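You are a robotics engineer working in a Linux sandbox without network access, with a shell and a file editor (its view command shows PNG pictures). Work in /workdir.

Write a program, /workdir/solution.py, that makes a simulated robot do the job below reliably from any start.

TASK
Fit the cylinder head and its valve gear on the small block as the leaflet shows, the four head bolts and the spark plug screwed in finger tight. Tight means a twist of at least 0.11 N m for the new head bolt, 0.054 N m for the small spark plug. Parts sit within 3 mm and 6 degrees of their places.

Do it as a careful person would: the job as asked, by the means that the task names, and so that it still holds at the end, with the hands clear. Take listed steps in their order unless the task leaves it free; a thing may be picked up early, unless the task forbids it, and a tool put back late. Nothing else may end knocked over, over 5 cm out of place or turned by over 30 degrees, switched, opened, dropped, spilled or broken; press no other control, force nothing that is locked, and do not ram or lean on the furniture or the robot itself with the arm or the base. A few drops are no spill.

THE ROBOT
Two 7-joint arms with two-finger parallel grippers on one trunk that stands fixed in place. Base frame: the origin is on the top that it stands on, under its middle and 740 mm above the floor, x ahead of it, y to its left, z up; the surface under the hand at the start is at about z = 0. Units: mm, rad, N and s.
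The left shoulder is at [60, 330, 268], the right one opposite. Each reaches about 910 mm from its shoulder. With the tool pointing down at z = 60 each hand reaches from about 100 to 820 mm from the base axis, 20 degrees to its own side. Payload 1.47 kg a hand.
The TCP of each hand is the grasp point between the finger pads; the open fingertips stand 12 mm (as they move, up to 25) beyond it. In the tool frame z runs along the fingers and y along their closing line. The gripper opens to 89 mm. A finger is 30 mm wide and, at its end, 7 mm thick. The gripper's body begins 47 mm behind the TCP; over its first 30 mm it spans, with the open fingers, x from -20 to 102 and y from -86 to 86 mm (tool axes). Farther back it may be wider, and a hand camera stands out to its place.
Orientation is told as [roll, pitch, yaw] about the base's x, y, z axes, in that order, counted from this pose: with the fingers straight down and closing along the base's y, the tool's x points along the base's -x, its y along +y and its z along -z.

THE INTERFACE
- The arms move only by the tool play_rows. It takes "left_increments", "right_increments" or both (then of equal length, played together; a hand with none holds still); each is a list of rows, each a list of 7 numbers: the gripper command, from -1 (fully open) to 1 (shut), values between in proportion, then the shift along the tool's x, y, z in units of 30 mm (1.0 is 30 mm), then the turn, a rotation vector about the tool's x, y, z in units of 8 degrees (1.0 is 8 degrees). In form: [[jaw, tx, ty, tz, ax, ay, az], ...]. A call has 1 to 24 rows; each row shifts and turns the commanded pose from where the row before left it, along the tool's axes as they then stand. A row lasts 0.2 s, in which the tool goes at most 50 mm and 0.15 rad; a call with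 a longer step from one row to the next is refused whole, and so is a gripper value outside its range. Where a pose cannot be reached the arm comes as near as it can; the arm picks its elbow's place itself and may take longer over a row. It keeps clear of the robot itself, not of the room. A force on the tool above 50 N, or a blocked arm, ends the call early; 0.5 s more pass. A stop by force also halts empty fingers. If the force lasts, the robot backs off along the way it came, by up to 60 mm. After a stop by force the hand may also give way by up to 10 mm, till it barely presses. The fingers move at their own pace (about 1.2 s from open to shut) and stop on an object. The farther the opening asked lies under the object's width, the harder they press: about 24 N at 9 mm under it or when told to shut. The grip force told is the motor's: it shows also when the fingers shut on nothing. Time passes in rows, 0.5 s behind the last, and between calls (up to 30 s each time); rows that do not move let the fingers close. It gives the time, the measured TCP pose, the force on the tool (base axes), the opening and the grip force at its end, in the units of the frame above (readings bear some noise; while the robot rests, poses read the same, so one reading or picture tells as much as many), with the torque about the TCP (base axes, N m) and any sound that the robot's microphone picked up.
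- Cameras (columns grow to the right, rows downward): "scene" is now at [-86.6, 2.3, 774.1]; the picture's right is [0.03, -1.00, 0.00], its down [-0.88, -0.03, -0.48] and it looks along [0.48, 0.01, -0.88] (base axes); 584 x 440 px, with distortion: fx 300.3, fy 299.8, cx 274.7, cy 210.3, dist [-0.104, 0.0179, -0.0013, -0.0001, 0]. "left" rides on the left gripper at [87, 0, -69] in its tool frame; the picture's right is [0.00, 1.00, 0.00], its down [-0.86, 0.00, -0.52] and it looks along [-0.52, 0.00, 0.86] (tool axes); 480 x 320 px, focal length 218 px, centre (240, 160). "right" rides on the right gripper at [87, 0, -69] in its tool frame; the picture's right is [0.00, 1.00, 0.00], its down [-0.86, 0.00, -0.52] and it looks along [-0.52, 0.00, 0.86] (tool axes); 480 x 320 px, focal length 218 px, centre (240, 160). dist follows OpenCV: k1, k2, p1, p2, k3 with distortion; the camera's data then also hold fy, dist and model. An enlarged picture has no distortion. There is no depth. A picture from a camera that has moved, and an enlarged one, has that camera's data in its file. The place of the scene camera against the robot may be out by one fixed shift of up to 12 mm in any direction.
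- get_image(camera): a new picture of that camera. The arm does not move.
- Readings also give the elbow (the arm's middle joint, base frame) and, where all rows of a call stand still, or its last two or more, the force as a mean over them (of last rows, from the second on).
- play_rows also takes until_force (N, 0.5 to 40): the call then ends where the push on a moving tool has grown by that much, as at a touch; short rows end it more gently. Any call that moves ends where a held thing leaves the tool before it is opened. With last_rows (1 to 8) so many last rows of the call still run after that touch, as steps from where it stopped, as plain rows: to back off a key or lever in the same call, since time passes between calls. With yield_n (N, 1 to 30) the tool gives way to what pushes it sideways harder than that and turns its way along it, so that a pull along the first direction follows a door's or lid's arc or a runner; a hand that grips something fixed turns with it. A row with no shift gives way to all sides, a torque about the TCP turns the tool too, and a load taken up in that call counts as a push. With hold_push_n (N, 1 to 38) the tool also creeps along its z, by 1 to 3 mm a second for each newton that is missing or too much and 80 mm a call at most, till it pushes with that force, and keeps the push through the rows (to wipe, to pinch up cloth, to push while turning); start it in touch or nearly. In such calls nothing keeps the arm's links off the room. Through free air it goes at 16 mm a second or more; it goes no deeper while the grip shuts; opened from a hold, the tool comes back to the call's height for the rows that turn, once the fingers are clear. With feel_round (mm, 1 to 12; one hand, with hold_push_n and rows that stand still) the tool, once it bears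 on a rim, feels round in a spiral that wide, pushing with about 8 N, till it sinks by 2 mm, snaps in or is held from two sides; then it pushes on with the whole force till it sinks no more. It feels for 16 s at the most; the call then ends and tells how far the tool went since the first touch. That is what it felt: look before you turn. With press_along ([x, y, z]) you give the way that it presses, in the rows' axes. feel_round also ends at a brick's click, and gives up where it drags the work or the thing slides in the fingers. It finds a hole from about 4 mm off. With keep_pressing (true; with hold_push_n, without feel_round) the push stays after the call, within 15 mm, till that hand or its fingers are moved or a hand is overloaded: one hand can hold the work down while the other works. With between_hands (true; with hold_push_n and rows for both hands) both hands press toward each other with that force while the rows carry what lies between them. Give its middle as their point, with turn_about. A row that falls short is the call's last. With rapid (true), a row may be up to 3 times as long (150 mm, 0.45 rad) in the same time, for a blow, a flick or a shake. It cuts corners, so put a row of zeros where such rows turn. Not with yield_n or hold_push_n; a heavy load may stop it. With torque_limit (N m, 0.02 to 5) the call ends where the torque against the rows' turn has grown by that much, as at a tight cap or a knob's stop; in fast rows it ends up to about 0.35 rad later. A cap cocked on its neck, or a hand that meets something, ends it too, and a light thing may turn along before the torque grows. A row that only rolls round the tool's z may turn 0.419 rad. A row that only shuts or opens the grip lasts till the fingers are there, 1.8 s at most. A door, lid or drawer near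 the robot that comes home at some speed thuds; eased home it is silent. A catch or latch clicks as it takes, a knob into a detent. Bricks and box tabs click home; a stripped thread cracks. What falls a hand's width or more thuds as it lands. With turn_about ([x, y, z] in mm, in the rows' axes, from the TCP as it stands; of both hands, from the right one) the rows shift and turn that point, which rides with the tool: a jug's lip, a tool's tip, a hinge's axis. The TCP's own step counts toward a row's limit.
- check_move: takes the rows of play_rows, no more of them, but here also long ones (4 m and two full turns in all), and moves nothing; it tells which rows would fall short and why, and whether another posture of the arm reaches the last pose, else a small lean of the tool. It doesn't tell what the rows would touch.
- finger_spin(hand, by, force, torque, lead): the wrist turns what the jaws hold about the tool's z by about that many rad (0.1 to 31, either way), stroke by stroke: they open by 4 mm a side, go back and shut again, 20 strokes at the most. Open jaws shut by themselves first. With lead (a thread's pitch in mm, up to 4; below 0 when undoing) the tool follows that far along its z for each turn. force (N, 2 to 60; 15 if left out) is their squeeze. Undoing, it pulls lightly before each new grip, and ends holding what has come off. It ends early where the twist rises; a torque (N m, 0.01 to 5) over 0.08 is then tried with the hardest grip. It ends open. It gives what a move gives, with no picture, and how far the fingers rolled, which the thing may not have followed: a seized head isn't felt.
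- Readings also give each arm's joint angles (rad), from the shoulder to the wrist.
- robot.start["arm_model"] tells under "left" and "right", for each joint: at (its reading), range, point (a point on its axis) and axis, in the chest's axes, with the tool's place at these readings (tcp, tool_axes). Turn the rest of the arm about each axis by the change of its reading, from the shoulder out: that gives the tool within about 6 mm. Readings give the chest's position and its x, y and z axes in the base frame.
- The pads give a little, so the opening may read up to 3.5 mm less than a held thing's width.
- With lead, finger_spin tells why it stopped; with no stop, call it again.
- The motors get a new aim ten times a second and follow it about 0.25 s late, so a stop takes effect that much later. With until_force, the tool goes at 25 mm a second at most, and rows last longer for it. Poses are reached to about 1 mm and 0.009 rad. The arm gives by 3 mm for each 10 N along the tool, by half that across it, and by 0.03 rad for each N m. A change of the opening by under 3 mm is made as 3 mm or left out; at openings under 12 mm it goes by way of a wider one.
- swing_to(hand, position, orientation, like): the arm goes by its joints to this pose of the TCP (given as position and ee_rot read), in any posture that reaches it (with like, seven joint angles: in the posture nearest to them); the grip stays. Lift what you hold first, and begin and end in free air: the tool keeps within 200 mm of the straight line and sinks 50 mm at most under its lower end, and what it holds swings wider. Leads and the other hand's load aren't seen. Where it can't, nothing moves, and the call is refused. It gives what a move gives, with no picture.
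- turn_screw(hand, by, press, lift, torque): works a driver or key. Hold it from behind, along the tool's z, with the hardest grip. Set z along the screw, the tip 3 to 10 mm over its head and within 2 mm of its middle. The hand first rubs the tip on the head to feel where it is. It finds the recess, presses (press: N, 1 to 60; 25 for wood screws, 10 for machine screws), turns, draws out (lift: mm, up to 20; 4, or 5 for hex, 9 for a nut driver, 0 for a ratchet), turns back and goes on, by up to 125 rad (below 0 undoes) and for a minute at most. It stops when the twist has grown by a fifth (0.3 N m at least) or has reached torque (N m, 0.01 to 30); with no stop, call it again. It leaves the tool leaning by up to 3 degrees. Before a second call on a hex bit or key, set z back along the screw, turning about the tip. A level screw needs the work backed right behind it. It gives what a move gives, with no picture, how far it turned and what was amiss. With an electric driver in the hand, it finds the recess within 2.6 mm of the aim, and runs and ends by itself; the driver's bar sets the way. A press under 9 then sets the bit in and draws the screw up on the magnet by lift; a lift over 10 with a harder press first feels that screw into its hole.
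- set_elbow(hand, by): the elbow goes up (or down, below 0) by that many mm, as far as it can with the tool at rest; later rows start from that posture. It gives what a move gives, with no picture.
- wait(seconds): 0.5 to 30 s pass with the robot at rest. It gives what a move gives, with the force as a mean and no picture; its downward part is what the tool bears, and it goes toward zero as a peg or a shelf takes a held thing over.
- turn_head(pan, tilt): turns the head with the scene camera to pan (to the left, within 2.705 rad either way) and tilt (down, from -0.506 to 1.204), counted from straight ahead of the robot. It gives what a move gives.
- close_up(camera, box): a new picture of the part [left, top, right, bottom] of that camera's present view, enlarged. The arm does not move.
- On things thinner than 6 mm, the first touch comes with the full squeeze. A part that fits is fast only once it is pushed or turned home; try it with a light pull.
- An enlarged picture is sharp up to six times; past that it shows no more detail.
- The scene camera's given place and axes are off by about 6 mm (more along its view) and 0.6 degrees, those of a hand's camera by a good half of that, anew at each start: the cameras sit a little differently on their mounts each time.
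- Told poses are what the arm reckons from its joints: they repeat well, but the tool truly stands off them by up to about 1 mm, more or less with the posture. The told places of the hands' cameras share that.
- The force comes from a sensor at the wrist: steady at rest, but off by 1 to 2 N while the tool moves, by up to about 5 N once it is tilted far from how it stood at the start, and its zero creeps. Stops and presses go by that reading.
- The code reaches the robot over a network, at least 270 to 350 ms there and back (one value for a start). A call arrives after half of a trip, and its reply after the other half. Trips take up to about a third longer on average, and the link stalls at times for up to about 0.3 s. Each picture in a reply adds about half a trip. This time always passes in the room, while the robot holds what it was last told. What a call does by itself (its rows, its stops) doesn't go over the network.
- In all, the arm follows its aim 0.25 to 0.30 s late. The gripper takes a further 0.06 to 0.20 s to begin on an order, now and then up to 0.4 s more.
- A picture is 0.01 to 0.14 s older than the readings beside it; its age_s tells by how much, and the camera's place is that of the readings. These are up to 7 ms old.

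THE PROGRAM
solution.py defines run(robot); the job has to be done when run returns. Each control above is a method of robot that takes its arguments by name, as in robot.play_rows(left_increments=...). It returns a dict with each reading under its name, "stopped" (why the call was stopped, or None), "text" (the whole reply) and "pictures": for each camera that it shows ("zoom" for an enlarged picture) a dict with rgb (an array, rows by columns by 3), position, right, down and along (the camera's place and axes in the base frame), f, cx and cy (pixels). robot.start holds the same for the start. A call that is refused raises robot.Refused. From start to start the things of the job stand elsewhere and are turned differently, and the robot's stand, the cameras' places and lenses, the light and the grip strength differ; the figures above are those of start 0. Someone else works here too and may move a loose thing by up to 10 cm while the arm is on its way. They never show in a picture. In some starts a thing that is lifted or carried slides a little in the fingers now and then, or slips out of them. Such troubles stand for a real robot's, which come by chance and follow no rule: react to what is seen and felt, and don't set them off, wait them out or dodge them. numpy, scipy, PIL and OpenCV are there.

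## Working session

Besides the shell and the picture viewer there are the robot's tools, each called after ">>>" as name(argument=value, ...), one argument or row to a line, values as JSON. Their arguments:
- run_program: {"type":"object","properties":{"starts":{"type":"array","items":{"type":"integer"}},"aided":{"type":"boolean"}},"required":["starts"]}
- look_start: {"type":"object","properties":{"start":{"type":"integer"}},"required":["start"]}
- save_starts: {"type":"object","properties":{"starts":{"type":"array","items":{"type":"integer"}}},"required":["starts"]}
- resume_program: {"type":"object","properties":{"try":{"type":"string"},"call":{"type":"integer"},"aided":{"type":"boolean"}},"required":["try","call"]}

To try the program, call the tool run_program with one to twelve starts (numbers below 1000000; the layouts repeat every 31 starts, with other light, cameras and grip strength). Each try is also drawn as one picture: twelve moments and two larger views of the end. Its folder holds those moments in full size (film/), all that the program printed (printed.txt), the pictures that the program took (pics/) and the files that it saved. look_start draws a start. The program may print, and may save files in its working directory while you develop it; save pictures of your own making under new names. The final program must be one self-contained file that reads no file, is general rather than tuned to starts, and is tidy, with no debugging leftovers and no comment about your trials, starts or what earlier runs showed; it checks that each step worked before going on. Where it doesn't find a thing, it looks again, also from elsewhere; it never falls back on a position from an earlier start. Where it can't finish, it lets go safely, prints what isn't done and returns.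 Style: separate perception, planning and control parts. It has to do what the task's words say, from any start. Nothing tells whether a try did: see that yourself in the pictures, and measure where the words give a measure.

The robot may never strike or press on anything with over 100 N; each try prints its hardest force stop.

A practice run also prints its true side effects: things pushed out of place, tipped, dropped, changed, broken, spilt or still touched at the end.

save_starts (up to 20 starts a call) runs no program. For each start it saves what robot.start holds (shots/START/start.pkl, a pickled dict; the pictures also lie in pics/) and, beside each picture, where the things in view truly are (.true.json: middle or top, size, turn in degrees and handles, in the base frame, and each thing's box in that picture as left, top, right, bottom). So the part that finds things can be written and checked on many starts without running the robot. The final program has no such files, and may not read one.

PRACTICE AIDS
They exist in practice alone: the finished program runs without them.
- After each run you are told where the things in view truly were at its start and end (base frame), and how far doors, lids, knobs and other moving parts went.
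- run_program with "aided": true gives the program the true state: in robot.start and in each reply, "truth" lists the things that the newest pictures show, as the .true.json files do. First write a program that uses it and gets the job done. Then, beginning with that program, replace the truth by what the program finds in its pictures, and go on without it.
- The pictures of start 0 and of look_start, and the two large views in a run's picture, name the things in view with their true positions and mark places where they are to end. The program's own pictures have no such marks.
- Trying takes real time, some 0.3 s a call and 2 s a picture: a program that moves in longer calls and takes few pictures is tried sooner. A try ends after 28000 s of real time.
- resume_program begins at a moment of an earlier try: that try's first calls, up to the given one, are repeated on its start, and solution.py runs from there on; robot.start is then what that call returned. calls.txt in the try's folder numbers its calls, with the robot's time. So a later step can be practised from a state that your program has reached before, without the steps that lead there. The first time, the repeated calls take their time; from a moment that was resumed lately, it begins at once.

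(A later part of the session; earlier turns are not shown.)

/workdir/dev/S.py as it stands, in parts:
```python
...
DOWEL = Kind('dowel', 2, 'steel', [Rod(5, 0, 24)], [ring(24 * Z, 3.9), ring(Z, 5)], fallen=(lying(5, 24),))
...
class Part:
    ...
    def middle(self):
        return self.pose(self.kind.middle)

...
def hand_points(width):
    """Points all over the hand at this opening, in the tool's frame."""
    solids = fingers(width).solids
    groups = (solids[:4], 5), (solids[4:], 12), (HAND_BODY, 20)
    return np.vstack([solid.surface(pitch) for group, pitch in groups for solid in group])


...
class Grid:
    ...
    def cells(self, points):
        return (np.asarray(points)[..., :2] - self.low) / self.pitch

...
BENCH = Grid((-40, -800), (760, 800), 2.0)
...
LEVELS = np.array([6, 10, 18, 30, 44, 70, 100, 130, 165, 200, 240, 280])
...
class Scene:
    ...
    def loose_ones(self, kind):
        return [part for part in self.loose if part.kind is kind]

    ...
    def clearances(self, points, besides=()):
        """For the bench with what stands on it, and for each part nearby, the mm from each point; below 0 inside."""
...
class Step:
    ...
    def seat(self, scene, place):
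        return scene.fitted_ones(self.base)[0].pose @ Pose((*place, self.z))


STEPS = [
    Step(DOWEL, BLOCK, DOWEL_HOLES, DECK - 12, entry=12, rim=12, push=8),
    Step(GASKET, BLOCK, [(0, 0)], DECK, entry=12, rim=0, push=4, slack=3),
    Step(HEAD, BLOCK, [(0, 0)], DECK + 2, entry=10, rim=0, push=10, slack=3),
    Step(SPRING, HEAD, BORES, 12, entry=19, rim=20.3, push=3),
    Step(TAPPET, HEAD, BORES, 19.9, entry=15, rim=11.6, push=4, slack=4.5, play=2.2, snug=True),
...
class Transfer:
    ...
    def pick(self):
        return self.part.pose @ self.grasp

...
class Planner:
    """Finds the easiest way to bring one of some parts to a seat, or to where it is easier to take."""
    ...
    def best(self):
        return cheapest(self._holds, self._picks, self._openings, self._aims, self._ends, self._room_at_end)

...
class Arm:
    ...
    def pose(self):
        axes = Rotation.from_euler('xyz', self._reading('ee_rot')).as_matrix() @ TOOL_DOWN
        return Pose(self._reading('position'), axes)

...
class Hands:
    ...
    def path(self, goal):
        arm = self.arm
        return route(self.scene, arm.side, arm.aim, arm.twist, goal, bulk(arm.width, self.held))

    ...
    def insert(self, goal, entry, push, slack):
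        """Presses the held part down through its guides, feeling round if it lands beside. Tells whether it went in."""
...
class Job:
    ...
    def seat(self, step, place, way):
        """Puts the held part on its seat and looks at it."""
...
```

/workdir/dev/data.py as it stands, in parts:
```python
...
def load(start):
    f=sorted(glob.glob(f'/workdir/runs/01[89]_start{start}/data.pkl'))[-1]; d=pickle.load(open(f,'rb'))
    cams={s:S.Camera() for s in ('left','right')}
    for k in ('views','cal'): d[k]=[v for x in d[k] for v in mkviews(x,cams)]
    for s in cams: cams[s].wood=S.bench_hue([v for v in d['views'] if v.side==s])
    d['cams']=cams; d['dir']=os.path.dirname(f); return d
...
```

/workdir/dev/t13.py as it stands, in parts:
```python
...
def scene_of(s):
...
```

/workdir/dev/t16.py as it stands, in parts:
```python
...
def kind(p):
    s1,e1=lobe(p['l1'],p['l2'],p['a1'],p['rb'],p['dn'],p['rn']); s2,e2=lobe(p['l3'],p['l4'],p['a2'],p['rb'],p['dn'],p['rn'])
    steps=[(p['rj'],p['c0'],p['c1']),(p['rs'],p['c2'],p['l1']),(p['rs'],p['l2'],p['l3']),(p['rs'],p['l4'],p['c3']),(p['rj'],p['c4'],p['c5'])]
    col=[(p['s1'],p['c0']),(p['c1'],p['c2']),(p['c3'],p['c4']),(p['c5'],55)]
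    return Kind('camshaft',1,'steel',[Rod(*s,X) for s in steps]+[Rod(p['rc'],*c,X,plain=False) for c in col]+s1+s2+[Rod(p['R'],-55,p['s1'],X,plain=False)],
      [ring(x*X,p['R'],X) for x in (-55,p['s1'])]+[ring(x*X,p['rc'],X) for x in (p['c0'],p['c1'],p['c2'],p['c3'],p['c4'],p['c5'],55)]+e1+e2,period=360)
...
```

```bash
cd /workdir; cat /tmp/v2.py; cat dev/t13.py; cat dev/ed.py; cat dev/x_log.py; cat /tmp/t13a.txt | wc; pgrep -af python
```

```text
import sys; sys.path.insert(0,'/workdir/dev')
from t13 import *
sc=scene_of(18); step=STEPS[2]; head=sc.loose_ones(HEAD)[0]; print(head.pose.p,head.pose.yaw)
for off in ((0,0),(1,0),(-1,0),(0,1),(0,-1),(0,2),(0,3)):
    h=Part(HEAD,head.pose.shifted([*off,0])); s2=sc.supposing(h,head)
    c,w=Planner(s2,step,step.seat(sc,(0,0)),[h],{'left':0,'right':8},[],0).best(); print(off,c,w and (w.side,w.lean,w.spot and w.spot.p))
for side in SIDE_SIGN:
  for hold in HOLDS[HEAD]:
    for lean in LEANS:
        for cost,tool in picks(head,hold,lean):
            s=strain(side,tool)
            if np.isfinite(s):
                pts=hand_points(hold.width+12); rs=[r.min().round(1) for r in sc.clearances(tool(pts))]
                print(side,HOLDS[HEAD].index(hold),lean,round(cost),round(s),round(crowding(sc,tool,hold.width+12,[]),0),rs)
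import sys; sys.path.insert(0,'/workdir/dev')
from data import *
from S import *
import S
def scene_of(s):
    f=f'/tmp/scene{s}.pkl'
    sc=Scene()
    if os.path.exists(f):
        b,l,sc.clutter,sc.relief=pickle.load(open(f,'rb')); sc.block=mkpart(b); sc.loose=[mkpart(x) for x in l]; return sc
    d=calibrated(s); sc.find_block(d['views']); sc.take_stock(d['views'])
    dp=lambda p:(p.kind.name,p.pose.p,p.pose.R)
    pickle.dump((dp(sc.block),[dp(p) for p in sc.loose],sc.clutter,sc.relief),open(f,'wb'))
    for p in sc.loose:
        tr=[np.array(x['centre']) for x in d['truth'] if NAMES[p.kind.name] in x['name']]
        if len(tr)>=p.kind.count and min(apart(p.middle,c) for c in tr)>3: print('WRONG',p.kind.name,p.middle)
    return sc
last=[0]
def cheap(*stages):
    from heapq import heappop,heappush
    queue, serial = [(0.0, 0, 0, None)], 0
    while queue:
        cost, _, depth, choice = heappop(queue)
        if depth == len(stages): last[0]=cost; return choice
        for extra, option in stages[depth](choice):
            if np.isfinite(extra): serial += 1; heappush(queue, (cost + extra, serial, depth + 1, option))

if __name__=='__main__':
  for s in map(int,sys.argv[1:]):
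    t=time.time(); sc=scene_of(s); print('==',s,len(sc.loose),sc.block.pose.p.round(),f'{time.time()-t:.0f}s'); side='left'; row=''
    for step in STEPS:
        for place in step.places:
            for n in range(3):
                t=time.time(); seat=step.seat(sc,place)
                last[0],w=Planner(sc,step,seat,sc.loose_ones(step.kind),{x:8*(x!=side) for x in SIDE_SIGN},[],n).best()
                if w is None: print('NO WAY',step.kind.name); sc.fitted.append(Part(step.kind,seat)); break
                side=w.side; pl=w.place(step,seat); dt=time.time()-t
                if last[0]>60 or w.lean or dt>4: print(f'  {step.kind.name} {side} cost{last[0]:.0f} d{apart(w.part.middle,SHOULDER[side]):.0f} lean{w.lean} hold{holds_of(w.part).index(w.hold)} open{w.opening} pick s{strain(side,w.pick):.0f} c{crowding(sc,w.pick,w.opening,[w.part]):.0f} place s{strain(side,pl):.0f} c{crowding(sc,pl.shifted(2*Z),w.hold.width+6,[w.part]):.0f} t{pl.tilt:.0f}',w.spot and w.spot.p,f'{dt:.1f}s')
                else: row+=f' {step.kind.name[:3]}{side[0].upper()}{last[0]:.0f}'
                if w.spot: w.part.pose=w.spot; continue
                sc.loose.remove(w.part); sc.fitted.append(Part(step.kind,seat@w.turn)); break
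        if step.thread:
            for p in sc.fitted_ones(step.kind): r=screw_grasp(sc,step,p,{x:8*(x!=side) for x in SIDE_SIGN}); row+=f' T{r and r[0][0]}{last[0]:.0f}'
    print(row,flush=True)
def sub(p,*pairs):
    p='/workdir/src/'+p if '/' not in p else p
    s=open(p).read()
    for a,b in pairs:
        assert s.count(a)==1,(p,a,s.count(a))
        s=s.replace(a,b)
    open(p,'w').write(s)
def between(p,start,end,new):
    p='/workdir/src/'+p if '/' not in p else p
    s=open(p).read(); assert s.count(start)==1,(start,s.count(start))
    a=s.index(start); b=s.index(end,a+1) if end else len(s)
    open(p,'w').write(s[:a]+new+s[b:])


import pickle as _pk, time as _tm, traceback as _tb, signal as _sg, os as _os, sys as _sys
_T0=_tm.time(); _out=open('log.txt','w'); _bin=open('views.pkl','wb'); _J=[None]; _N=[0,0]; _LIMIT=70*60
np.set_printoptions(precision=2,suppress=True,linewidth=200)
_NAMES={'head':'cylinder head','gasket':'head gasket','camshaft':'short camshaft','cap':'camshaft cap','bolt':'head bolt','plug':'spark plug','washer':'head washer','tappet':'tappet','spring':'valve spring','dowel':'head dowel'}
class _Abort(BaseException): pass
def _alarm(*a): raise _Abort('watchdog')
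def _arm_alarm(t):
    try: _sg.signal(_sg.SIGALRM,_alarm); _sg.alarm(t)
    except ValueError: pass
def _rd(): return _J[0].hands.arms['left'].readings
def _say(s): print(f"{_N[0]:4d} {_rd()['clock']:5.0f} {_tm.time()-_T0:4.0f} {s}",file=_out,flush=True)
def _dp(p): return (p.kind.name,p.pose.p.copy(),p.pose.R.copy())
def _true(p):
    tr=[t for t in _rd().get('truth',[]) if _NAMES.get(p.kind.name,'?') in t['name']]
    if not tr: return ''
    t=min(tr,key=lambda t:np.linalg.norm(t['centre']-p.middle)); d=t['centre']-p.middle
    return f" true{d.round(1)} t{t['tilt']}" if np.linalg.norm(d)<25 else ' true?'
def _wrap(cls,name,after):
    f=getattr(cls,name)
    def g(self,*a,**k):
        r=f(self,*a,**k); after(self,r,*a,**k); return r
    setattr(cls,name,g)
_call0=Arm._call
def _call(self,control,**k):
    if _tm.time()-_T0>_LIMIT: raise _Abort('time limit')
    _arm_alarm(900); r=_call0(self,control,**k); _arm_alarm(500); _N[0]+=1
    t=r['text']; extra=[l for l in t.split('\n') if any(w in l for w in ('sound','out of reach','fall short','felt','first touch','rolled'))]
    if r.get('stopped') or extra: _say(f"   {control} {self.side[0]} {[x for x in k if 'incre' not in x and x not in('hand','by','torque','lead')]} at{self.pose.p.round()} STOP={r.get('stopped')} | {' / '.join(extra)[:260]}")
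    return r
Arm._call=_call
def _pics(self,views,*a,**k):
    J=_J[0]; who=[]; f=_sys._getframe(2)
    while f and len(who)<6: who.append(f.f_code.co_name); f=f.f_back
    who=[w for w in who if w not in('g','pictures_of','<genexpr>','<listcomp>')]
    for v in views:
        _N[1]+=1
        _pk.dump(dict(n=_N[1],call=_N[0],who=who,side=self.side,jpg=cv2.imencode('.jpg',v.rgb,[cv2.IMWRITE_JPEG_QUALITY,96,cv2.IMWRITE_JPEG_SAMPLING_FACTOR,cv2.IMWRITE_JPEG_SAMPLING_FACTOR_444])[1],
            f=v.f,centre=v.centre,told=v.told.__dict__,mount=v.camera.mount.__dict__,wood=v.camera.wood,hand=v.hand.pose.__dict__,width=round(self.width),
            parts=[_dp(p) for p in J.scene.parts],held=J.hands.held and _dp(J.hands.held),truth=_rd().get('truth',[])),_bin)
    _bin.flush()
_wrap(Arm,'pictures',_pics)
def _held(h,what):
    if h.held:
        p=h.held.moved(h.arm.pose); h.arm.pictures_of(p.corners,6)
        _say(f"  {what} #{_N[1]} {p.kind.name} {p.middle.round(1)} w{h.arm.width:.1f} F{np.array(h.arm._reading('force')).round(1)}{_true(p)}")
_rise0=Arm.rise
def _rise(self,by,**k):
    h=_J[0].hands; lifting=_sys._getframe(1).f_code.co_name=='take'
    if lifting: _held(h,'gripped')
    r=_rise0(self,by,**k)
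    if lifting: _held(h,'lifted')
    return r
Arm.rise=_rise
_wrap(Hands,'travel',lambda h,r,goal:_held(h,'entry'))
_wrap(Hands,'lower',lambda h,r,goal,push:_say(f"  lowered left={r:.1f} aside{(h.arm.pose.p-goal.p)[:2].round(1)}"))
_wrap(Hands,'screw_in',lambda h,r,t:_say(f"  screwed {r}"))
_wrap(Eyes,'get_bearings',lambda e,r:_say(f"bearings {[(s,p.p.round(1),round(p.yaw,1)) for s,p in e.hands.blocks.items()]} missing {[(k.name,e.scene.missing(k)) for k in LOOSE_KINDS if e.scene.missing(k)]}"))
_wrap(Eyes,'survey',lambda e,r:_say(f"SURVEY missing {[(k.name,e.scene.missing(k)) for k in LOOSE_KINDS if e.scene.missing(k)]}"))
_wrap(Eyes,'seek',lambda e,r,kind,near:_say(f"SEEK {kind.name} {near.round()} {r} {[p.middle.round() for p in e.scene.loose_ones(kind)]}"))
_wrap(Eyes,'examine',lambda e,r,way:_say(f"  examined #{_N[1]} {way.part.kind.name} {way.part.middle.round(1)}{_true(way.part)}"+(f" roll{roll_of(way.part.pose):.1f}" if way.part.kind is CAMSHAFT else '')))
_wrap(Eyes,'confirm',lambda e,r,part,v:_say(f"  confirmed #{_N[1]} {part.middle.round(1)}{_true(part)}"))
_wrap(Eyes,'look_over',lambda e,r,part:r or _say(f"  NOT SEEN #{_N[1]} {part.kind.name}{_true(part)}"))
def _prep(j,r,step,place,*a):
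    w=r[0]; _say(f"way {step.kind.name} {w.side} lean{w.lean} hold{holds_of(w.part).index(w.hold)} tw{wrist_twist(w.side,w.pick):.0f} open{w.opening} g{w.grasp.p.round()} crowd{crowding(j.scene,w.pick,w.opening,[w.part]):.0f}"+(f" SPOT{w.spot.p}" if w.spot else f" seat tilt{w.place(step,step.seat(j.scene,place)).tilt:.0f}"))
_wrap(Job,'prepare',_prep)
def _rev(j,r,step,place,part,meant):
    off=step.seat(j.scene,place).inverse()@part.pose
    _say(f"  placed #{_N[1]} {part.kind.name} off{off.p.round(1)} roll{roll_of(off):.1f}{_true(part)} {'ok' if part in j.scene.fitted else 'AGAIN'}")
_wrap(Job,'review',_rev)
_wrap(Setback,'__init__',lambda s,r,what,tool=None:_say(f"SETBACK {what}"))
_watch0=Eyes.watch_load
def _watch(e,hold):
    a=e.hands.held.pose; _watch0(e,hold); b=e.hands.held.pose
    if np.linalg.norm(a.p-b.p)+np.linalg.norm(a.turn_to(b))>0.01: _say(f"  SLID #{_N[1]} {(b.p-a.p).round(1)} {a.turn_to(b).round(1)}{_true(e.hands.held.moved(e.hands.arm.pose))}")
Eyes.watch_load=_watch
Defeat.__init__=lambda s,what:(Exception.__init__(s,what),_say(f"DEFEAT {what}"))[0]
_wrap(Job,'__init__',lambda j,r,robot:_J.__setitem__(0,j))
_run=run
def run(robot):
    try: _run(robot); _say('END '+str(_J[0].undone()))
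    except BaseException: print(_tb.format_exc()[-900:]); _say('CRASH '+_tb.format_exc()[-1500:])
    _arm_alarm(0)
     23     347    1861
```

```bash
cd /workdir; cat dev/data.py dev/sw.py dev/mock.py; ls; ls tries 2>/dev/null | tail -20
```

```text
import sys,pickle,glob,os,importlib.util,time,numpy as np,cv2
sys.path.insert(0,'/workdir/dev')
from mont import mont
def build(tail=None,out='/workdir/dev/S.py'):
    src=''.join(open(f).read() for f in sorted(glob.glob('/workdir/src/*.py')))
    if tail: src+=open(tail).read()
    open(out,'w').write(src)
if __name__=='__main__':
    build(sys.argv[1] if len(sys.argv)>1 else None,'/workdir/solution.py'); sys.exit()
build()
import S
np.set_printoptions(precision=2,suppress=True,linewidth=160)
def mkviews(d,cams):
    out=[]; H,W=d['rgb'].shape[:2]; R=d['told']['R']
    for r in range(0,H,320):
        for c in range(0,W,480):
            v=S.View(dict(rgb=np.ascontiguousarray(d['rgb'][r:r+320,c:c+480]),f=d['f'],cx=d['centre'][0]+.5-c,cy=d['centre'][1]+.5-r,position=d['told']['p'],right=R[:,0],down=R[:,1],along=R[:,2]),cams[d['side']],S.Part(S.fingers(89),S.Pose(**d['tool'])))
            v.side=d['side']; out.append(v)
    return out
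def load(start):
    f=sorted(glob.glob(f'/workdir/runs/01[89]_start{start}/data.pkl'))[-1]; d=pickle.load(open(f,'rb'))
    cams={s:S.Camera() for s in ('left','right')}
    for k in ('views','cal'): d[k]=[v for x in d[k] for v in mkviews(x,cams)]
    for s in cams: cams[s].wood=S.bench_hue([v for v in d['views'] if v.side==s])
    d['cams']=cams; d['dir']=os.path.dirname(f); return d
def bgr(v): return np.ascontiguousarray(v.rgb[:,:,::-1])
def overlay(v,part,others=(),size=300,margin=1.25):
    c=v.project(part.middle); r=part.kind.radius*v.scale(part.middle)*margin; k=size/2/r
    M=np.array([[k,0,size/2-k*c[0]],[0,k,size/2-k*c[1]]]); im=cv2.warpAffine(bgr(v),M,(size,size),flags=cv2.INTER_CUBIC)
    _,px,_,_=S.visible_edges(part,v,others)
    for p in px@M[:,:2].T+M[:,2]: cv2.circle(im,tuple(int(x) for x in np.round(p*8)),7,(0,255,0),-1,cv2.LINE_AA,3)
    return im
TR={0:(335,-20),1:(335,-20),2:(335,180),3:(335,30),4:(285,-70),5:(235,230),6:(285,130),7:(285,230),8:(335,-20),9:(285,130),10:(335,-220),11:(335,-120)}
NAMES={'head':'cylinder head','gasket':'head gasket','camshaft':'short camshaft','cap':'camshaft cap','bolt':'head bolt','plug':'spark plug','washer':'head washer','tappet':'tappet','spring':'valve spring','dowel':'head dowel'}
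def calibrated(s):
    d=load(s); b=S.Part(S.BLOCK,S.Pose.level([*TR[s],0],-90))
    for side,cam in d['cams'].items():
        vs=[v for v in d['cal'] if v.side==side][:6]+[v for v in d['views'] if v.side==side and v.shows(b.pose([0,0,80]),10)]
        r=S.calibrate(cam,vs,b)
        if r is None: print('nocal',s,side); cam.mount=S.Pose()
    d['block']=b; return d
KINDS={k.name:k for k in (S.BLOCK,*S.LOOSE_KINDS)}
def mkpart(t): return S.Part(KINDS[t[0]],S.Pose(t[1],t[2]))
def mkv(d):
    R=d['told']['R']; return S.View(dict(rgb=d['rgb'],f=d['f'],cx=d['centre'][0]+.5,cy=d['centre'][1]+.5,position=d['told']['p'],right=R[:,0],down=R[:,1],along=R[:,2]),S.Camera(S.Pose(**d['mount']),d['wood']),S.Part(S.fingers(d['width']),S.Pose(**d['hand'])))
def log(run):
    L=pickle.load(open(glob.glob(f'/workdir/runs/{run}*/log.pkl')[0],'rb'))
    for r in L:
        if 'views' in r: r['views']=[mkv(v) for v in r['views']]
        if 'part' in r: r['part']=mkpart(r['part']); r['others']=[mkpart(o) for o in r['others']]
    return L
def views(run):
    f=open(glob.glob(f'/workdir/runs/{run}*/views.pkl')[0],'rb'); out={}
    while True:
        try: d=pickle.load(f)
        except Exception: break
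        out[d['n']]=d
    return out
def vw(d):
    v=mkv(dict(d,rgb=cv2.imdecode(d['jpg'],1))); v.parts=[mkpart(p) for p in d['parts']]; v.held=d['held'] and mkpart(d['held']); v.d=d; return v
from data import *
from S import *
def sweep_of(run):
    V=views(run); cams={}
    for d in V.values():
        if 'calibrate' not in d['who'] and 'sweep_bench' not in d['who'] and d['side'] not in cams: cams[d['side']]=Camera(Pose(**d['mount']),d['wood'])
    for d in V.values():
        if d['wood'] is not None and d['side'] not in cams: cams[d['side']]=Camera(Pose(),d['wood'])
    out=[]; truth={}
    for d in V.values():
        if 'get_bearings' in d['who']:
            for t in d['truth']: truth[t['name'],tuple(t['centre'])]=t
            if 'sweep_bench' in d['who']: v=vw(d); v.camera=cams[d['side']]; out.append(v)
        else: block=mkpart(d['parts'][0]); break
    return out,list(truth.values()),block,V
import sys,os; sys.path.insert(0,'/workdir/dev')
import data, pickle, numpy as np
from scipy.spatial.transform import Rotation
data.build('/workdir/dev/x_log.py','/tmp/M.py'); sys.path.insert(0,'/tmp'); os.makedirs('/tmp/mock',exist_ok=True); os.chdir('/tmp/mock')
import M
K={k.name:k for k in (M.BLOCK,*M.LOOSE_KINDS)}; mk=lambda t:M.Part(K[t[0]],M.Pose(t[1],t[2]))
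b,l,cl,rel=pickle.load(open(f'/tmp/scene{sys.argv[1]}.pkl','rb'))
class Robot:
    class Refused(Exception): pass
    def __init__(s):
        s.P={'left':M.Pose.tool((317,44,374),0),'right':M.Pose.tool((403,-227,288),0)}; s.w={'left':88.7,'right':88.7}; s.t=0; s.start=s.rd()
    def rd(s,stopped=None):
        d=dict(clock=s.t,stopped=stopped,text='',pictures={})
        for k,p in s.P.items():
            d.update({k+'_position':p.p,k+'_ee_rot':Rotation.from_matrix(p.R@M.TOOL_DOWN).as_euler('xyz'),k+'_grip_width':s.w[k],k+'_force':[0,0,0],k+'_joint angles':[0]*6+[np.radians(M.wrist_twist(k,p))*M.SIDE_SIGN[k]]})
        return d
    def play_rows(s,**k):
        side='left' if 'left_increments' in k else 'right'; rows=k[side+'_increments']; assert 1<=len(rows)<=24
        for r in rows:
            assert np.linalg.norm(r[1:4])*30<=50 and np.linalg.norm(r[4:])*8<=8.6,r
            s.P[side]=s.P[side]@M.Pose(np.array(r[1:4])*30,M.rotation(np.array(r[4:])*8,1)); s.t+=.2
            w=(1-r[0])/2*88.7; f=sys._getframe(); 
            if w<1:
                while f and f.f_code.co_name!='take': f=f.f_back
                if f: s.w[side]=f.f_locals['way'].hold.width
            else: s.w[side]=w
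        if 'hold_push_n' in k:
            f=sys._getframe()
            while f and 'goal' not in f.f_locals: f=f.f_back
            s.P[side]=f.f_locals['goal']
        return s.rd()
    def check_move(s,**k): return s.rd()
    def set_elbow(s,**k): return s.rd()
    def swing_to(s,hand,position,orientation,like): s.P[hand]=M.Pose.tool(position,np.degrees(orientation[2])); return s.rd()
    def finger_spin(s,hand,**k): s.P[hand]=s.P[hand].shifted(-7.5*M.Z); return s.rd('the twist at the wrist rose to the torque asked for')
    def close_up(s,camera,box):
        e=s.P[camera]@M.HAND_CAMERA; k=480/(box[2]-box[0]); d=s.rd()
        d['pictures']['zoom']=dict(rgb=np.full((320,480,3),120,np.uint8),f=218*k,cx=(240-box[0])*k,cy=(160-box[1])*k,position=e.p,right=e.R[:,0],down=e.R[:,1],along=e.R[:,2]); return d
M.locate=lambda part,*a,**k:(1.0,M.Part(part.kind,part.pose)); M.read_roll=lambda s,*a:s.pose; M.calibrate=lambda c,v,b:M.Part(b.kind,b.pose)
def fb(s,v): s.block=mk(b); s.clutter=cl
def ts(s,v):
    s.loose=[mk(x) for x in l]
    if len(sys.argv)>2:
        c=s.loose_ones(M.CAMSHAFT)[0]; c.pose=c.pose@M.Pose(R=M.rotation(M.X,float(sys.argv[2])))
M.Scene.find_block=fb; M.Scene.take_stock=ts; M.Scene.map_heights=lambda s,v:setattr(s,'relief',rel)
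M.run(Robot())
dev
log.txt
old
pics
runs
shots
solution.py
src
start0
```

```bash
cd /workdir; ls /tmp/scene*.pkl; cat > /tmp/v3.py <<'E'
import sys; sys.path.insert(0,'/workdir/dev')
from t13 import *
sc=scene_of(0)
for p in sc.loose: print(p.kind.name,p.middle.round(1),round(p.pose.yaw))
for d in sc.loose_ones(DOWEL):
    step=STEPS[0]
    c,w=Planner(sc,step,step.seat(sc,step.places[0]),[d],{'left':0,'right':8},[],0).best()
    print(c,d.middle,[r.min().round(1) for r in sc.clearances(w.pick(hand_points(w.opening)))])
d=load(0)
for t in d['truth']: print(t['name'],t['centre'])
def relimg(sc):
    h=np.zeros(BENCH.shape)
    for i,l in enumerate(LEVELS): h[sc.relief[...,i]<0]=l
    im=cv2.applyColorMap(np.clip(h*3,0,255).astype(np.uint8),cv2.COLORMAP_JET)
    for p in sc.parts:
        hull=cv2.convexHull(BENCH.cells(p.corners).round().astype(np.int32)); cv2.polylines(im,[hull],True,(255,255,255),1)
    return np.ascontiguousarray(im.transpose(1,0,2)[::-1,::-1])
cv2.imwrite('pics/m.png',np.vstack([relimg(scene_of(s)) for s in (0,18)]))
E
python3 /tmp/v3.py
```

```text
/tmp/scene0.pkl
/tmp/scene1.pkl
/tmp/scene18.pkl
/tmp/scene2.pkl
/tmp/scene3.pkl
head [203.  217.4  23. ] -145
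gasket [378.4 169.1  15. ] -101
camshaft [311.6 454.   16.6] 2
cap [493.8 224.9   7. ] 171
cap [410.1 307.4   7. ] 159
tappet [ 297.4 -426.9    8.2] 0
tappet [ 352.9 -341.5    8.2] 0
spring [ 233.7 -125.8   11. ] 0
spring [ 477.3 -379.1   11. ] 0
washer [ 325.1 -164.    15.8] -69
washer [ 369.2 -281.5   15.8] -69
washer [ 340.1 -203.    15.8] -69
washer [ 354.3 -242.1   15.8] -69
bolt [ 487.7 -184.4   48.5] 34
bolt [ 497.3 -327.8   48.5] 24
bolt [ 491.2 -232.2   48.5] 46
bolt [ 493.8 -280.4   48.5] 6
plug [ 221.2 -276.8   43. ] 0
dowel [387.   4.  20.] 0
dowel [207.9 -67.8  12. ] 0
389.03872287472115 [387.01   4.03  20.  ] [np.float64(22.9), np.float64(-1.6), np.float64(6.0)]
3.9389452901072226 [207.87 -67.77  12.  ] [np.float64(14.9), np.float64(18.4), np.float64(6.0)]
head dowel [208.0, -68.0, 12.0]
head gasket [379.0, 169.0, 15.0]
small cylinder head [203.0, 218.0, 23.0]
valve spring [478.0, -379.0, 11.0]
bucket tappet [297.0, -427.0, 8.0]
valve spring [234.0, -126.0, 11.0]
bucket tappet [353.0, -342.0, 8.0]
short camshaft [312.0, 454.0, 17.0]
camshaft cap [494.0, 225.0, 7.0]
camshaft cap [411.0, 307.0, 7.0]
head washer [325.0, -164.0, 16.0]
head washer [340.0, -203.0, 16.0]
head washer [355.0, -242.0, 16.0]
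head washer [369.0, -281.0, 16.0]
new head bolt [488.0, -184.0, 49.0]
new head bolt [491.0, -232.0, 49.0]
head dowel [387.0, 4.0, 20.0]
```

View /workdir/pics/m.png

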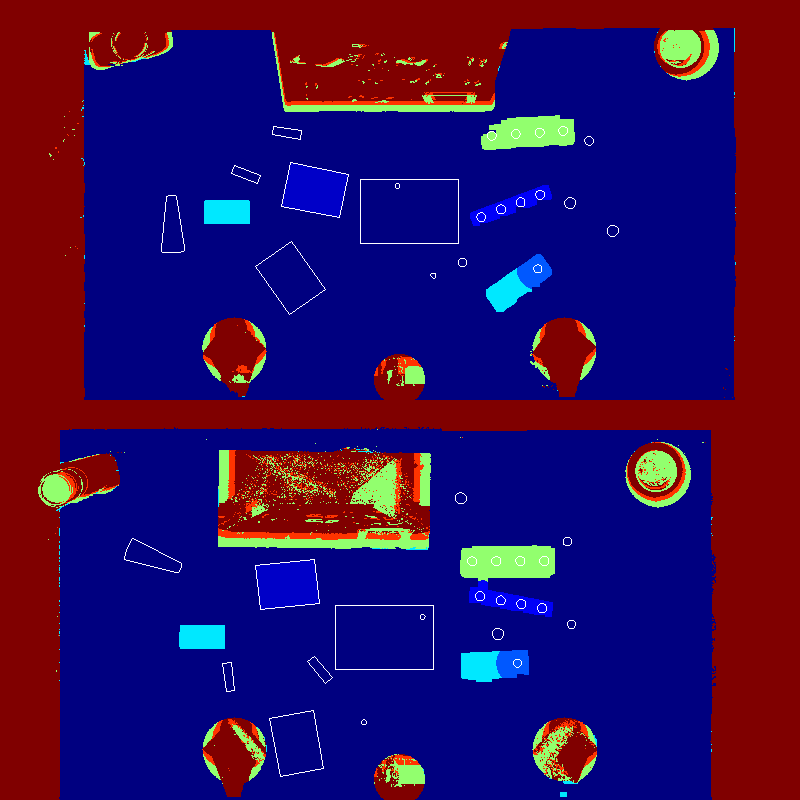

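```bash
cd /workdir; ls runs | tr '\n' ' '; for f in runs/0*_start0/log.txt; do echo $f; grep -n "dowel" $f | head -20; tail -2 $f; done; grep -n dowel runs/030_start18/log.txt | head -20
```

```text
002_start2 003_start0 004_start0 005_start0 006_start0 007_start0 008_start0 009_start0 010_start0 011_start0 012_start0 013_start0 014_start0 015_start0 017_start12 018_start0 018_start1 019_start10 019_start11 019_start2 019_start3 019_start4 019_start5 019_start6 019_start7 019_start8 019_start9 020_start0 021_start1 021_start2 021_start3 021_start4 021_start5 021_start6 021_start7 021_start9 022_start1 022_start2 022_start3 022_start4 022_start5 022_start6 022_start7 022_start9 023_start5 024_start0 024_start1 024_start10 024_start11 024_start12 024_start13 024_start14 024_start17 024_start18 024_start6 024_start7 024_start8 025_start0 025_start1 025_start10 025_start11 025_start12 025_start6 025_start7 025_start8 026_start1 026_start10 026_start14 026_start15 026_start16 026_start18 026_start19 026_start20 026_start3 026_start7 026_start8 026_start9 027_start10 028_start7 029_start10 030_start10 030_start18 030_start19 030_start2 030_start20 030_start3 030_start37 030_start4 030_start42 030_start44 030_start5 030_start7 runs/020_start0/log.txt
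1:   129   89 way      dowel left cost2 yaw105 tw-5 tilt0 g[ 0.  0. 39.] open22
2:   169   92 hover    dowel [207.9 -68.2  12. ] w22.3 true[0.1 0.2 0. ] t0
3:   174   94 gripped  dowel [207.9 -68.2  12. ] w9.9 true[0.1 0.2 0. ] t0
4:   176   95 lifted   dowel [208.4 -68.4  42.1] w9.9 true[-0.4  0.4 -0.1] t0
5:   179   97 entry    dowel [371.1  24.3  96.3] w9.9 true[-1.1  0.7 -0.3] t0
7:   190  101 placed   dowel [370.   25.   80.2] w16.7 true[-0.   0.  -0.2] t0 seen=True off[-0.2  0.2  0.2] yaw119.9
8:   190  103 way      dowel left cost316 yaw180 tw44 tilt0 g[11. -0. 39.] open22
9:   199  106 hover    dowel [386.7   3.3  18. ] w22.0 true[0.3 0.7 2. ] t0
10:   210  110 gripped  dowel [386.7   3.3  18. ] w9.9 true[ 0.3 -0.3  2. ] t1
11:   212  111 lifted   dowel [386.    3.5  48. ] w9.9 true[ 1.  -0.5  1. ] t1
12:   215  113 entry    dowel [299.9 -44.2  95.8] w9.9 true[ 0.1 -0.8  1.2] t1
16:   233  121 placed   dowel [299.2 -44.3  78.5] w16.7 true[0.8 0.3 1.5] t0 seen=True off[ 0.  -0.8 -1.5] yaw30.2
  1669 1215 spun     None | fingers rolled: 17.977 strokes: 7 sunk=2.82
  1713 1259 spun     the twist at the wrist rose to the torque asked for | fingers rolled: 7.191 strokes: 5 stopped: the twist at the wrist rose to the torque asked for sunk=4.12
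runs/024_start0/log.txt
2: 122   169  264   examined #61 dowel [207.8 -68.3  12. ] true[0.2 0.3 0. ] t0
3: 124   169  265 way dowel left lean0 hold0 tw-5 open22 g[ 0.  0. 39.] crowd0 seat tilt0
5: 132   180  271   gripped #63 dowel [207.7 -68.3  12. ] w9.9 F[ 0.3 -0.7  0. ] true[-0.7  0.3  0. ] t0
6: 134   182  272   lifted #64 dowel [207.6 -68.6  41.6] w9.9 F[ 0.5 -0.2 -0.1] true[-0.6 -0.4  0.4] t0
7: 136   185  275   entry #65 dowel [370.2  25.3  95.8] w9.9 F[-0.1  0.1  0. ] true[-0.2 -0.3  0.2] t0
9: 143   194  282   placed #67 dowel off[-0.3  0.4  0. ] roll0.0 true[-0.1 -0.3  0. ] t0 ok
10: 147   202  291   examined #68 dowel [387.5   3.8  20. ] true[-0.5  0.2  0. ] t0
11: 149   202  295 way dowel left lean0 hold0 tw44 open22 g[11. -0. 39.] crowd272 seat tilt0
13: 158   217  301   gripped #70 dowel [387.4   3.6  20. ] w9.9 F[0.1 0.  0.3] true[-0.4 -0.6  0. ] t0
14: 160   219  303   lifted #71 dowel [387.5   3.9  50.8] w9.9 F[ 0.4 -0.1  0.2] true[-0.5  0.1 -0.8] t0
15: 162   224  306   entry #72 dowel [300.  -45.3  96.5] w9.9 F[-0.1  0.2  0.3] true[ 0.  -0.7 -0.5] t0
17: 170   234  312   placed #74 dowel off[0.5 0.  0. ] roll0.0 true[-0.1  0.8  0. ] t0 ok
 789  1798 1982   screwed (True, np.float64(4.099999999999994))
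 792  1807 1984 END []
2: 122   179  417   examined #61 dowel [113.9  71.   12. ] true[1.1 0.  0. ] t0
3: 124   179  419 way dowel left lean0 hold0 tw3 open22 g[ 0.  0. 39.] crowd0 seat tilt0
5: 130   188  422   gripped #63 dowel [113.7  70.9  12. ] w9.9 F[-0.5 -0.1  0.2] true[ 0.3  0.1 -0. ] t0
6: 132   190  423   lifted #64 dowel [113.8  71.1  41.5] w9.9 F[-0.6 -0.3  0. ] true[ 0.2 -0.1  0.5] t0
7: 134   195  425   entry #65 dowel [320.2  75.6 109.7] w9.9 F[-0.6 -0.4 -0.1] true[-0.2  0.4  0.3] t1
9: 143   206  430   placed #68 dowel off[-0. -0.  0.] roll0.0 true[ 0.4 -0.  -0. ] t0 ok
10: 147   212  435   examined #69 dowel [322.9 -44.2  20. ] true[0.1 0.2 0. ] t0
11: 149   212  437 way dowel left lean0 hold0 tw-34 open22 g[  0. -11.  39.] crowd18 seat tilt0
13: 158   226  442   gripped #71 dowel [323.  -44.2  20. ] w9.9 F[-0.5 -0.3  0.6] true[-0.   0.2  0. ] t1
14: 160   228  443   lifted #72 dowel [322.9 -44.7  49.6] w9.9 F[-0.6 -0.1 -0.2] true[ 0.1 -0.3  0.4] t0
15: 162   231  445   entry #73 dowel [249.9   6.1 110. ] w9.9 F[-0.4 -0.4  0. ] true[ 0.1 -0.1 -0. ] t0
17: 172   244  450   placed #76 dowel off[-0.2  0.   0. ] roll0.0 true[ 0.2 -0.  -0. ] t0 ok
```

```bash
cd /workdir; cat dev/slips.py; grep -h -B3 -A3 "slipped out" runs/030*/log.txt | cut -c1-230 | head -120
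```

```text
import re,sys,glob,numpy as np
for f in sorted(glob.glob(f'/workdir/runs/{sys.argv[1]}_start*/log.txt')):
    g=None;n=0
    for l in open(f):
        m=re.search(r'(gripped|lifted|entry) #(\d+) (\w+) .* w([\d.]+) .*true\[(.*?)\] t(\d+)',l)
        if 'slipped' in l: print(f.split('/')[-2],l.strip()[:150])
        if not m:
            if re.search(r'(lifted|entry).*true\?',l) and 'bolt' not in l: print(f.split('/')[-2],l.strip()[:150])
            continue
        d=np.array(m[5].split(),float); t=int(m[6])
        if m[1]=='gripped': g=d;gt=t;n+=1
        if (np.linalg.norm(d)>2.3 or (t>2 and m[3]!='camshaft')): print(f.split('/')[-2],l.strip()[:150])
    print(f.split('/')[-2],n,'picks')
 324   460  610   gripped #116 tappet [188.3  -6.2   8.3] w21.5 F[ 0.7 -0.2 -0.1] true[ 0.7  0.2 -0.3] t0
 325   462  611    play_rows r [] at[187. -11.  63.] STOP=stopped in row 3 (right hand): the held thing left the tool; the commanded pose is now the measured one | 
 327   464  612   lifted #117 tappet [188.3  -6.9  68.3] w0.0 F[ 0.5 -0.5  0.2] true?
 327   464  612 SETBACK the tappet slipped out of the fingers
 334   468  617 SEEK tappet [188.  -7.  68.] True [array([428., -59.,   8.]), array([184.,  -4.,   8.])]
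 338   478  628   examined #122 tappet [184.1  -3.2   8.2] true[-0.1  0.2 -0.2] t0
 340   478  636 way tappet right lean0 hold0 tw6 open34 g[-1. -5. 33.] crowd0 seat tilt0
--
 731  1112 1408   gripped #245 washer [ 423.6 -228.9   15.8] w18.1 F[-0.9  1.6  6.8] true[ 2.4  0.9 -0.8] t0
 733  1114 1410   lifted #246 washer [ 422.7 -228.    42. ] w18.1 F[0.2 0.2 0.6] true[ 2.3  1.  -1. ] t0
 735  1121 1415    play_rows l [] at[366. -33. 196.] STOP=stopped in row 1 (left hand): the held thing left the tool; the commanded pose is now the measured one | 
 735  1121 1415 SETBACK the washer slipped out of the fingers
 748  1130 1422 SEEK washer [367. -33. 172.] True [array([ 423., -264.,   16.]), array([ 421., -292.,    2.])]
 762  1157 1437 SEEK washer [ 423. -264.   16.] True [array([ 421., -292.,    2.]), array([ 418., -276.,    2.])]
 762  1157 1437 SETBACK the washer is not where it was
--
 507   760  871   gripped #163 cap [129.4 450.    7. ] w18.0 F[ 0.4 -0.7  0.3] true[ 0.6  2.  -0. ] t0
 509   762  872   lifted #164 cap [129.1 449.9  37. ] w18.0 F[-0.1 -0.5 -0.3] true[-0.1  2.1 -0. ] t0
 511   770  876    play_rows l [] at[318. 276. 153.] STOP=stopped in row 4 (left hand): the held thing left the tool; the commanded pose is now the measured one | 
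 511   770  876 SETBACK the cap slipped out of the fingers
 518   776  883 SEEK cap [319. 287. 127.] True [array([310., 316.,   7.])]
 522   784  886   examined #169 cap [310.5 316.3   7. ] true[1.5 1.7 0. ] t0
 524   784  888 way cap left lean0 hold0 tw14 open68 g[-9. -0. 25.] crowd0 seat tilt0
--
 625   948 1061   gripped #195 washer [372.2 -42.7  15.8] w18.0 F[0.2 0.1 1.5] true[ 0.8 -0.3  0.2] t0
 627   950 1063   lifted #196 washer [372.  -43.2  45.4] w18.0 F[-0.2 -0.1 -0.4] true[-0.   0.2 -0.4] t0
 628   953 1065    play_rows r [] at[355.   5. 140.] STOP=stopped in row 11 (right hand): the held thing left the tool; the commanded pose is now the measured one | 
 628   953 1065 SETBACK the washer slipped out of the fingers
 635   957 1069 SEEK washer [355.   5. 116.] True [array([370., -86.,  16.]), array([353., -12.,   2.])]
 639   966 1076   examined #201 washer [369.  -86.3  15.8] true[0.  0.3 0.2] t0
 641   966 1079 way washer right lean0 hold1 tw125 open30 g[ 0.  0. 24.] crowd5 seat tilt0
--
 409   500  629   gripped #190 spring [  89.3 -215.6   11. ] w16.8 F[-0.5  0.2 -0.2] true[-0.3  0.6  0. ] t0
 411   502  630   lifted #191 spring [  89.3 -216.2   41.2] w16.8 F[-0.6  0.  -0.1] true[-0.3  1.2 -0.2] t0
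 412   505  632    play_rows r [] at[ 123. -176.  160.] STOP=stopped in row 11 (right hand): the held thing left the tool; the commanded pose is now the measured one | 
 412   505  632 SETBACK the spring slipped out of the fingers
 419   509  635 SEEK spring [ 126. -176.  126.] True [array([  57., -141.,    9.])]
 423   547  758   examined #196 spring [  55.7 -141.9    8.5] true[ 0.3 -0.1 -0.5] t90
 425   547  938 way spring right lean0 hold0 tw-135 open29 g[ 0. 17. 23.] crowd12 SPOT[262.17  90.78   8.48]
--
 431   587  942   gripped #198 spring [  55.7 -141.9    8.5] w15.5 F[-0.6  0.  -0.3] true[ 0.3 -1.1 -0.5] t90
 433   589  943   lifted #199 spring [  55.4 -141.8   38.5] w15.5 F[-0.4 -0.3 -0.6] true[ 0.6 -0.2 -0.5] t90
 434   593  946    play_rows r [] at[193.  38. 141.] STOP=stopped in row 16 (right hand): the held thing left the tool; the commanded pose is now the measured one | 
 434   593  946 SETBACK the spring slipped out of the fingers
 447   602  957 SEEK spring [200.  47. 123.] True [array([255.,  95.,   9.])]
 455   654 1035   examined #208 spring [256.7  93.8   8.5] true[ 0.3  0.2 -0.5] t90
 457   654 1137 way spring left lean45 hold0 tw-96 open29 g[-0. 21. 32.] crowd12 SPOT[220. 200.   0.]
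--
 845  1312 1847   gripped #341 washer [ 424.8 -281.5   15.8] w18.1 F[-0.3 -0.7  4.5] true[ 0.2  0.5 -0.8] t0
 847  1314 1849   lifted #342 washer [ 424.3 -282.    44. ] w18.1 F[ 0.2 -0.8 -0.7] true[-0.3  1.  -0. ] t0
 848  1317 1851    play_rows r [] at[ 362. -196.  194.] STOP=stopped in row 11 (right hand): the held thing left the tool; the commanded pose is now the measured one | 
 848  1317 1851 SETBACK the washer slipped out of the fingers
 855  1320 1855 SEEK washer [ 362. -196.  171.] True [array([ 426., -324.,   16.]), array([ 426., -366.,   16.]), array([ 481., -247.,    2.])]
 859  1330 1861   examined #347 washer [ 424.9 -323.8   15.8] true[ 0.1 -0.2  0.2] t0
 861  1330 1862 way washer right lean0 hold1 tw-136 open30 g[ 0.  0. 24.] crowd8 seat tilt0
--
 533   842 1136   gripped #180 cap [142.6 414.8   7. ] w18.0 F[ 2.2  1.3 -0.2] true[ 0.4 -0.8 -0. ] t0
 534   844 1137    play_rows l [] at[142. 421.  63.] STOP=stopped in row 3 (left hand): the held thing left the tool; the commanded pose is now the measured one | 
 536   846 1138   lifted #181 cap [142.8 426.7  65.5] w0.0 F[ 2.   1.5 -0.4] true?
 536   846 1138 SETBACK the cap slipped out of the fingers
 543   852 1143 SEEK cap [143. 427.  66.] True [array([143., 414.,   7.])]
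 547   863 1152   examined #186 cap [143.  414.1   7. ] true[-0.  -0.1  0. ] t0
 549   863 1158 way cap left lean-24 hold1 tw42 open30 g[ 0.  6. 32.] crowd1 seat tilt24
--
 698  1106 1617   gripped #225 bolt [ 499.8 -171.3   48.5] w13.9 F[ 1.   0.4 -0.2] true[0.2 0.3 0.5] t0
 699  1109 1619    play_rows r [] at[ 499. -171.  159.] STOP=stopped in row 5 (right hand): the held thing left the tool; the commanded pose is now the measured one | 
 701  1111 1620   lifted #226 bolt [ 499.2 -170.6  166.1] w0.0 F[ 0.5  0.4 -0.2] true?
 701  1111 1620 SETBACK the bolt slipped out of the fingers
 708  1114 1628 SEEK bolt [ 499. -171.  166.] True [array([ 500., -122.,   48.]), array([ 499., -219.,   48.]), array([ 500., -266.,   48.]), array([ 499., -170.,   48.])]
 712  1124 1632   examined #231 bolt [ 499.  -170.4   48.5] true[ 0.  -0.6  0.5] t0
 714  1124 1633 way bolt right lean0 hold0 tw-2 open26 g[  0.   0. 102.] crowd0 seat tilt0
```

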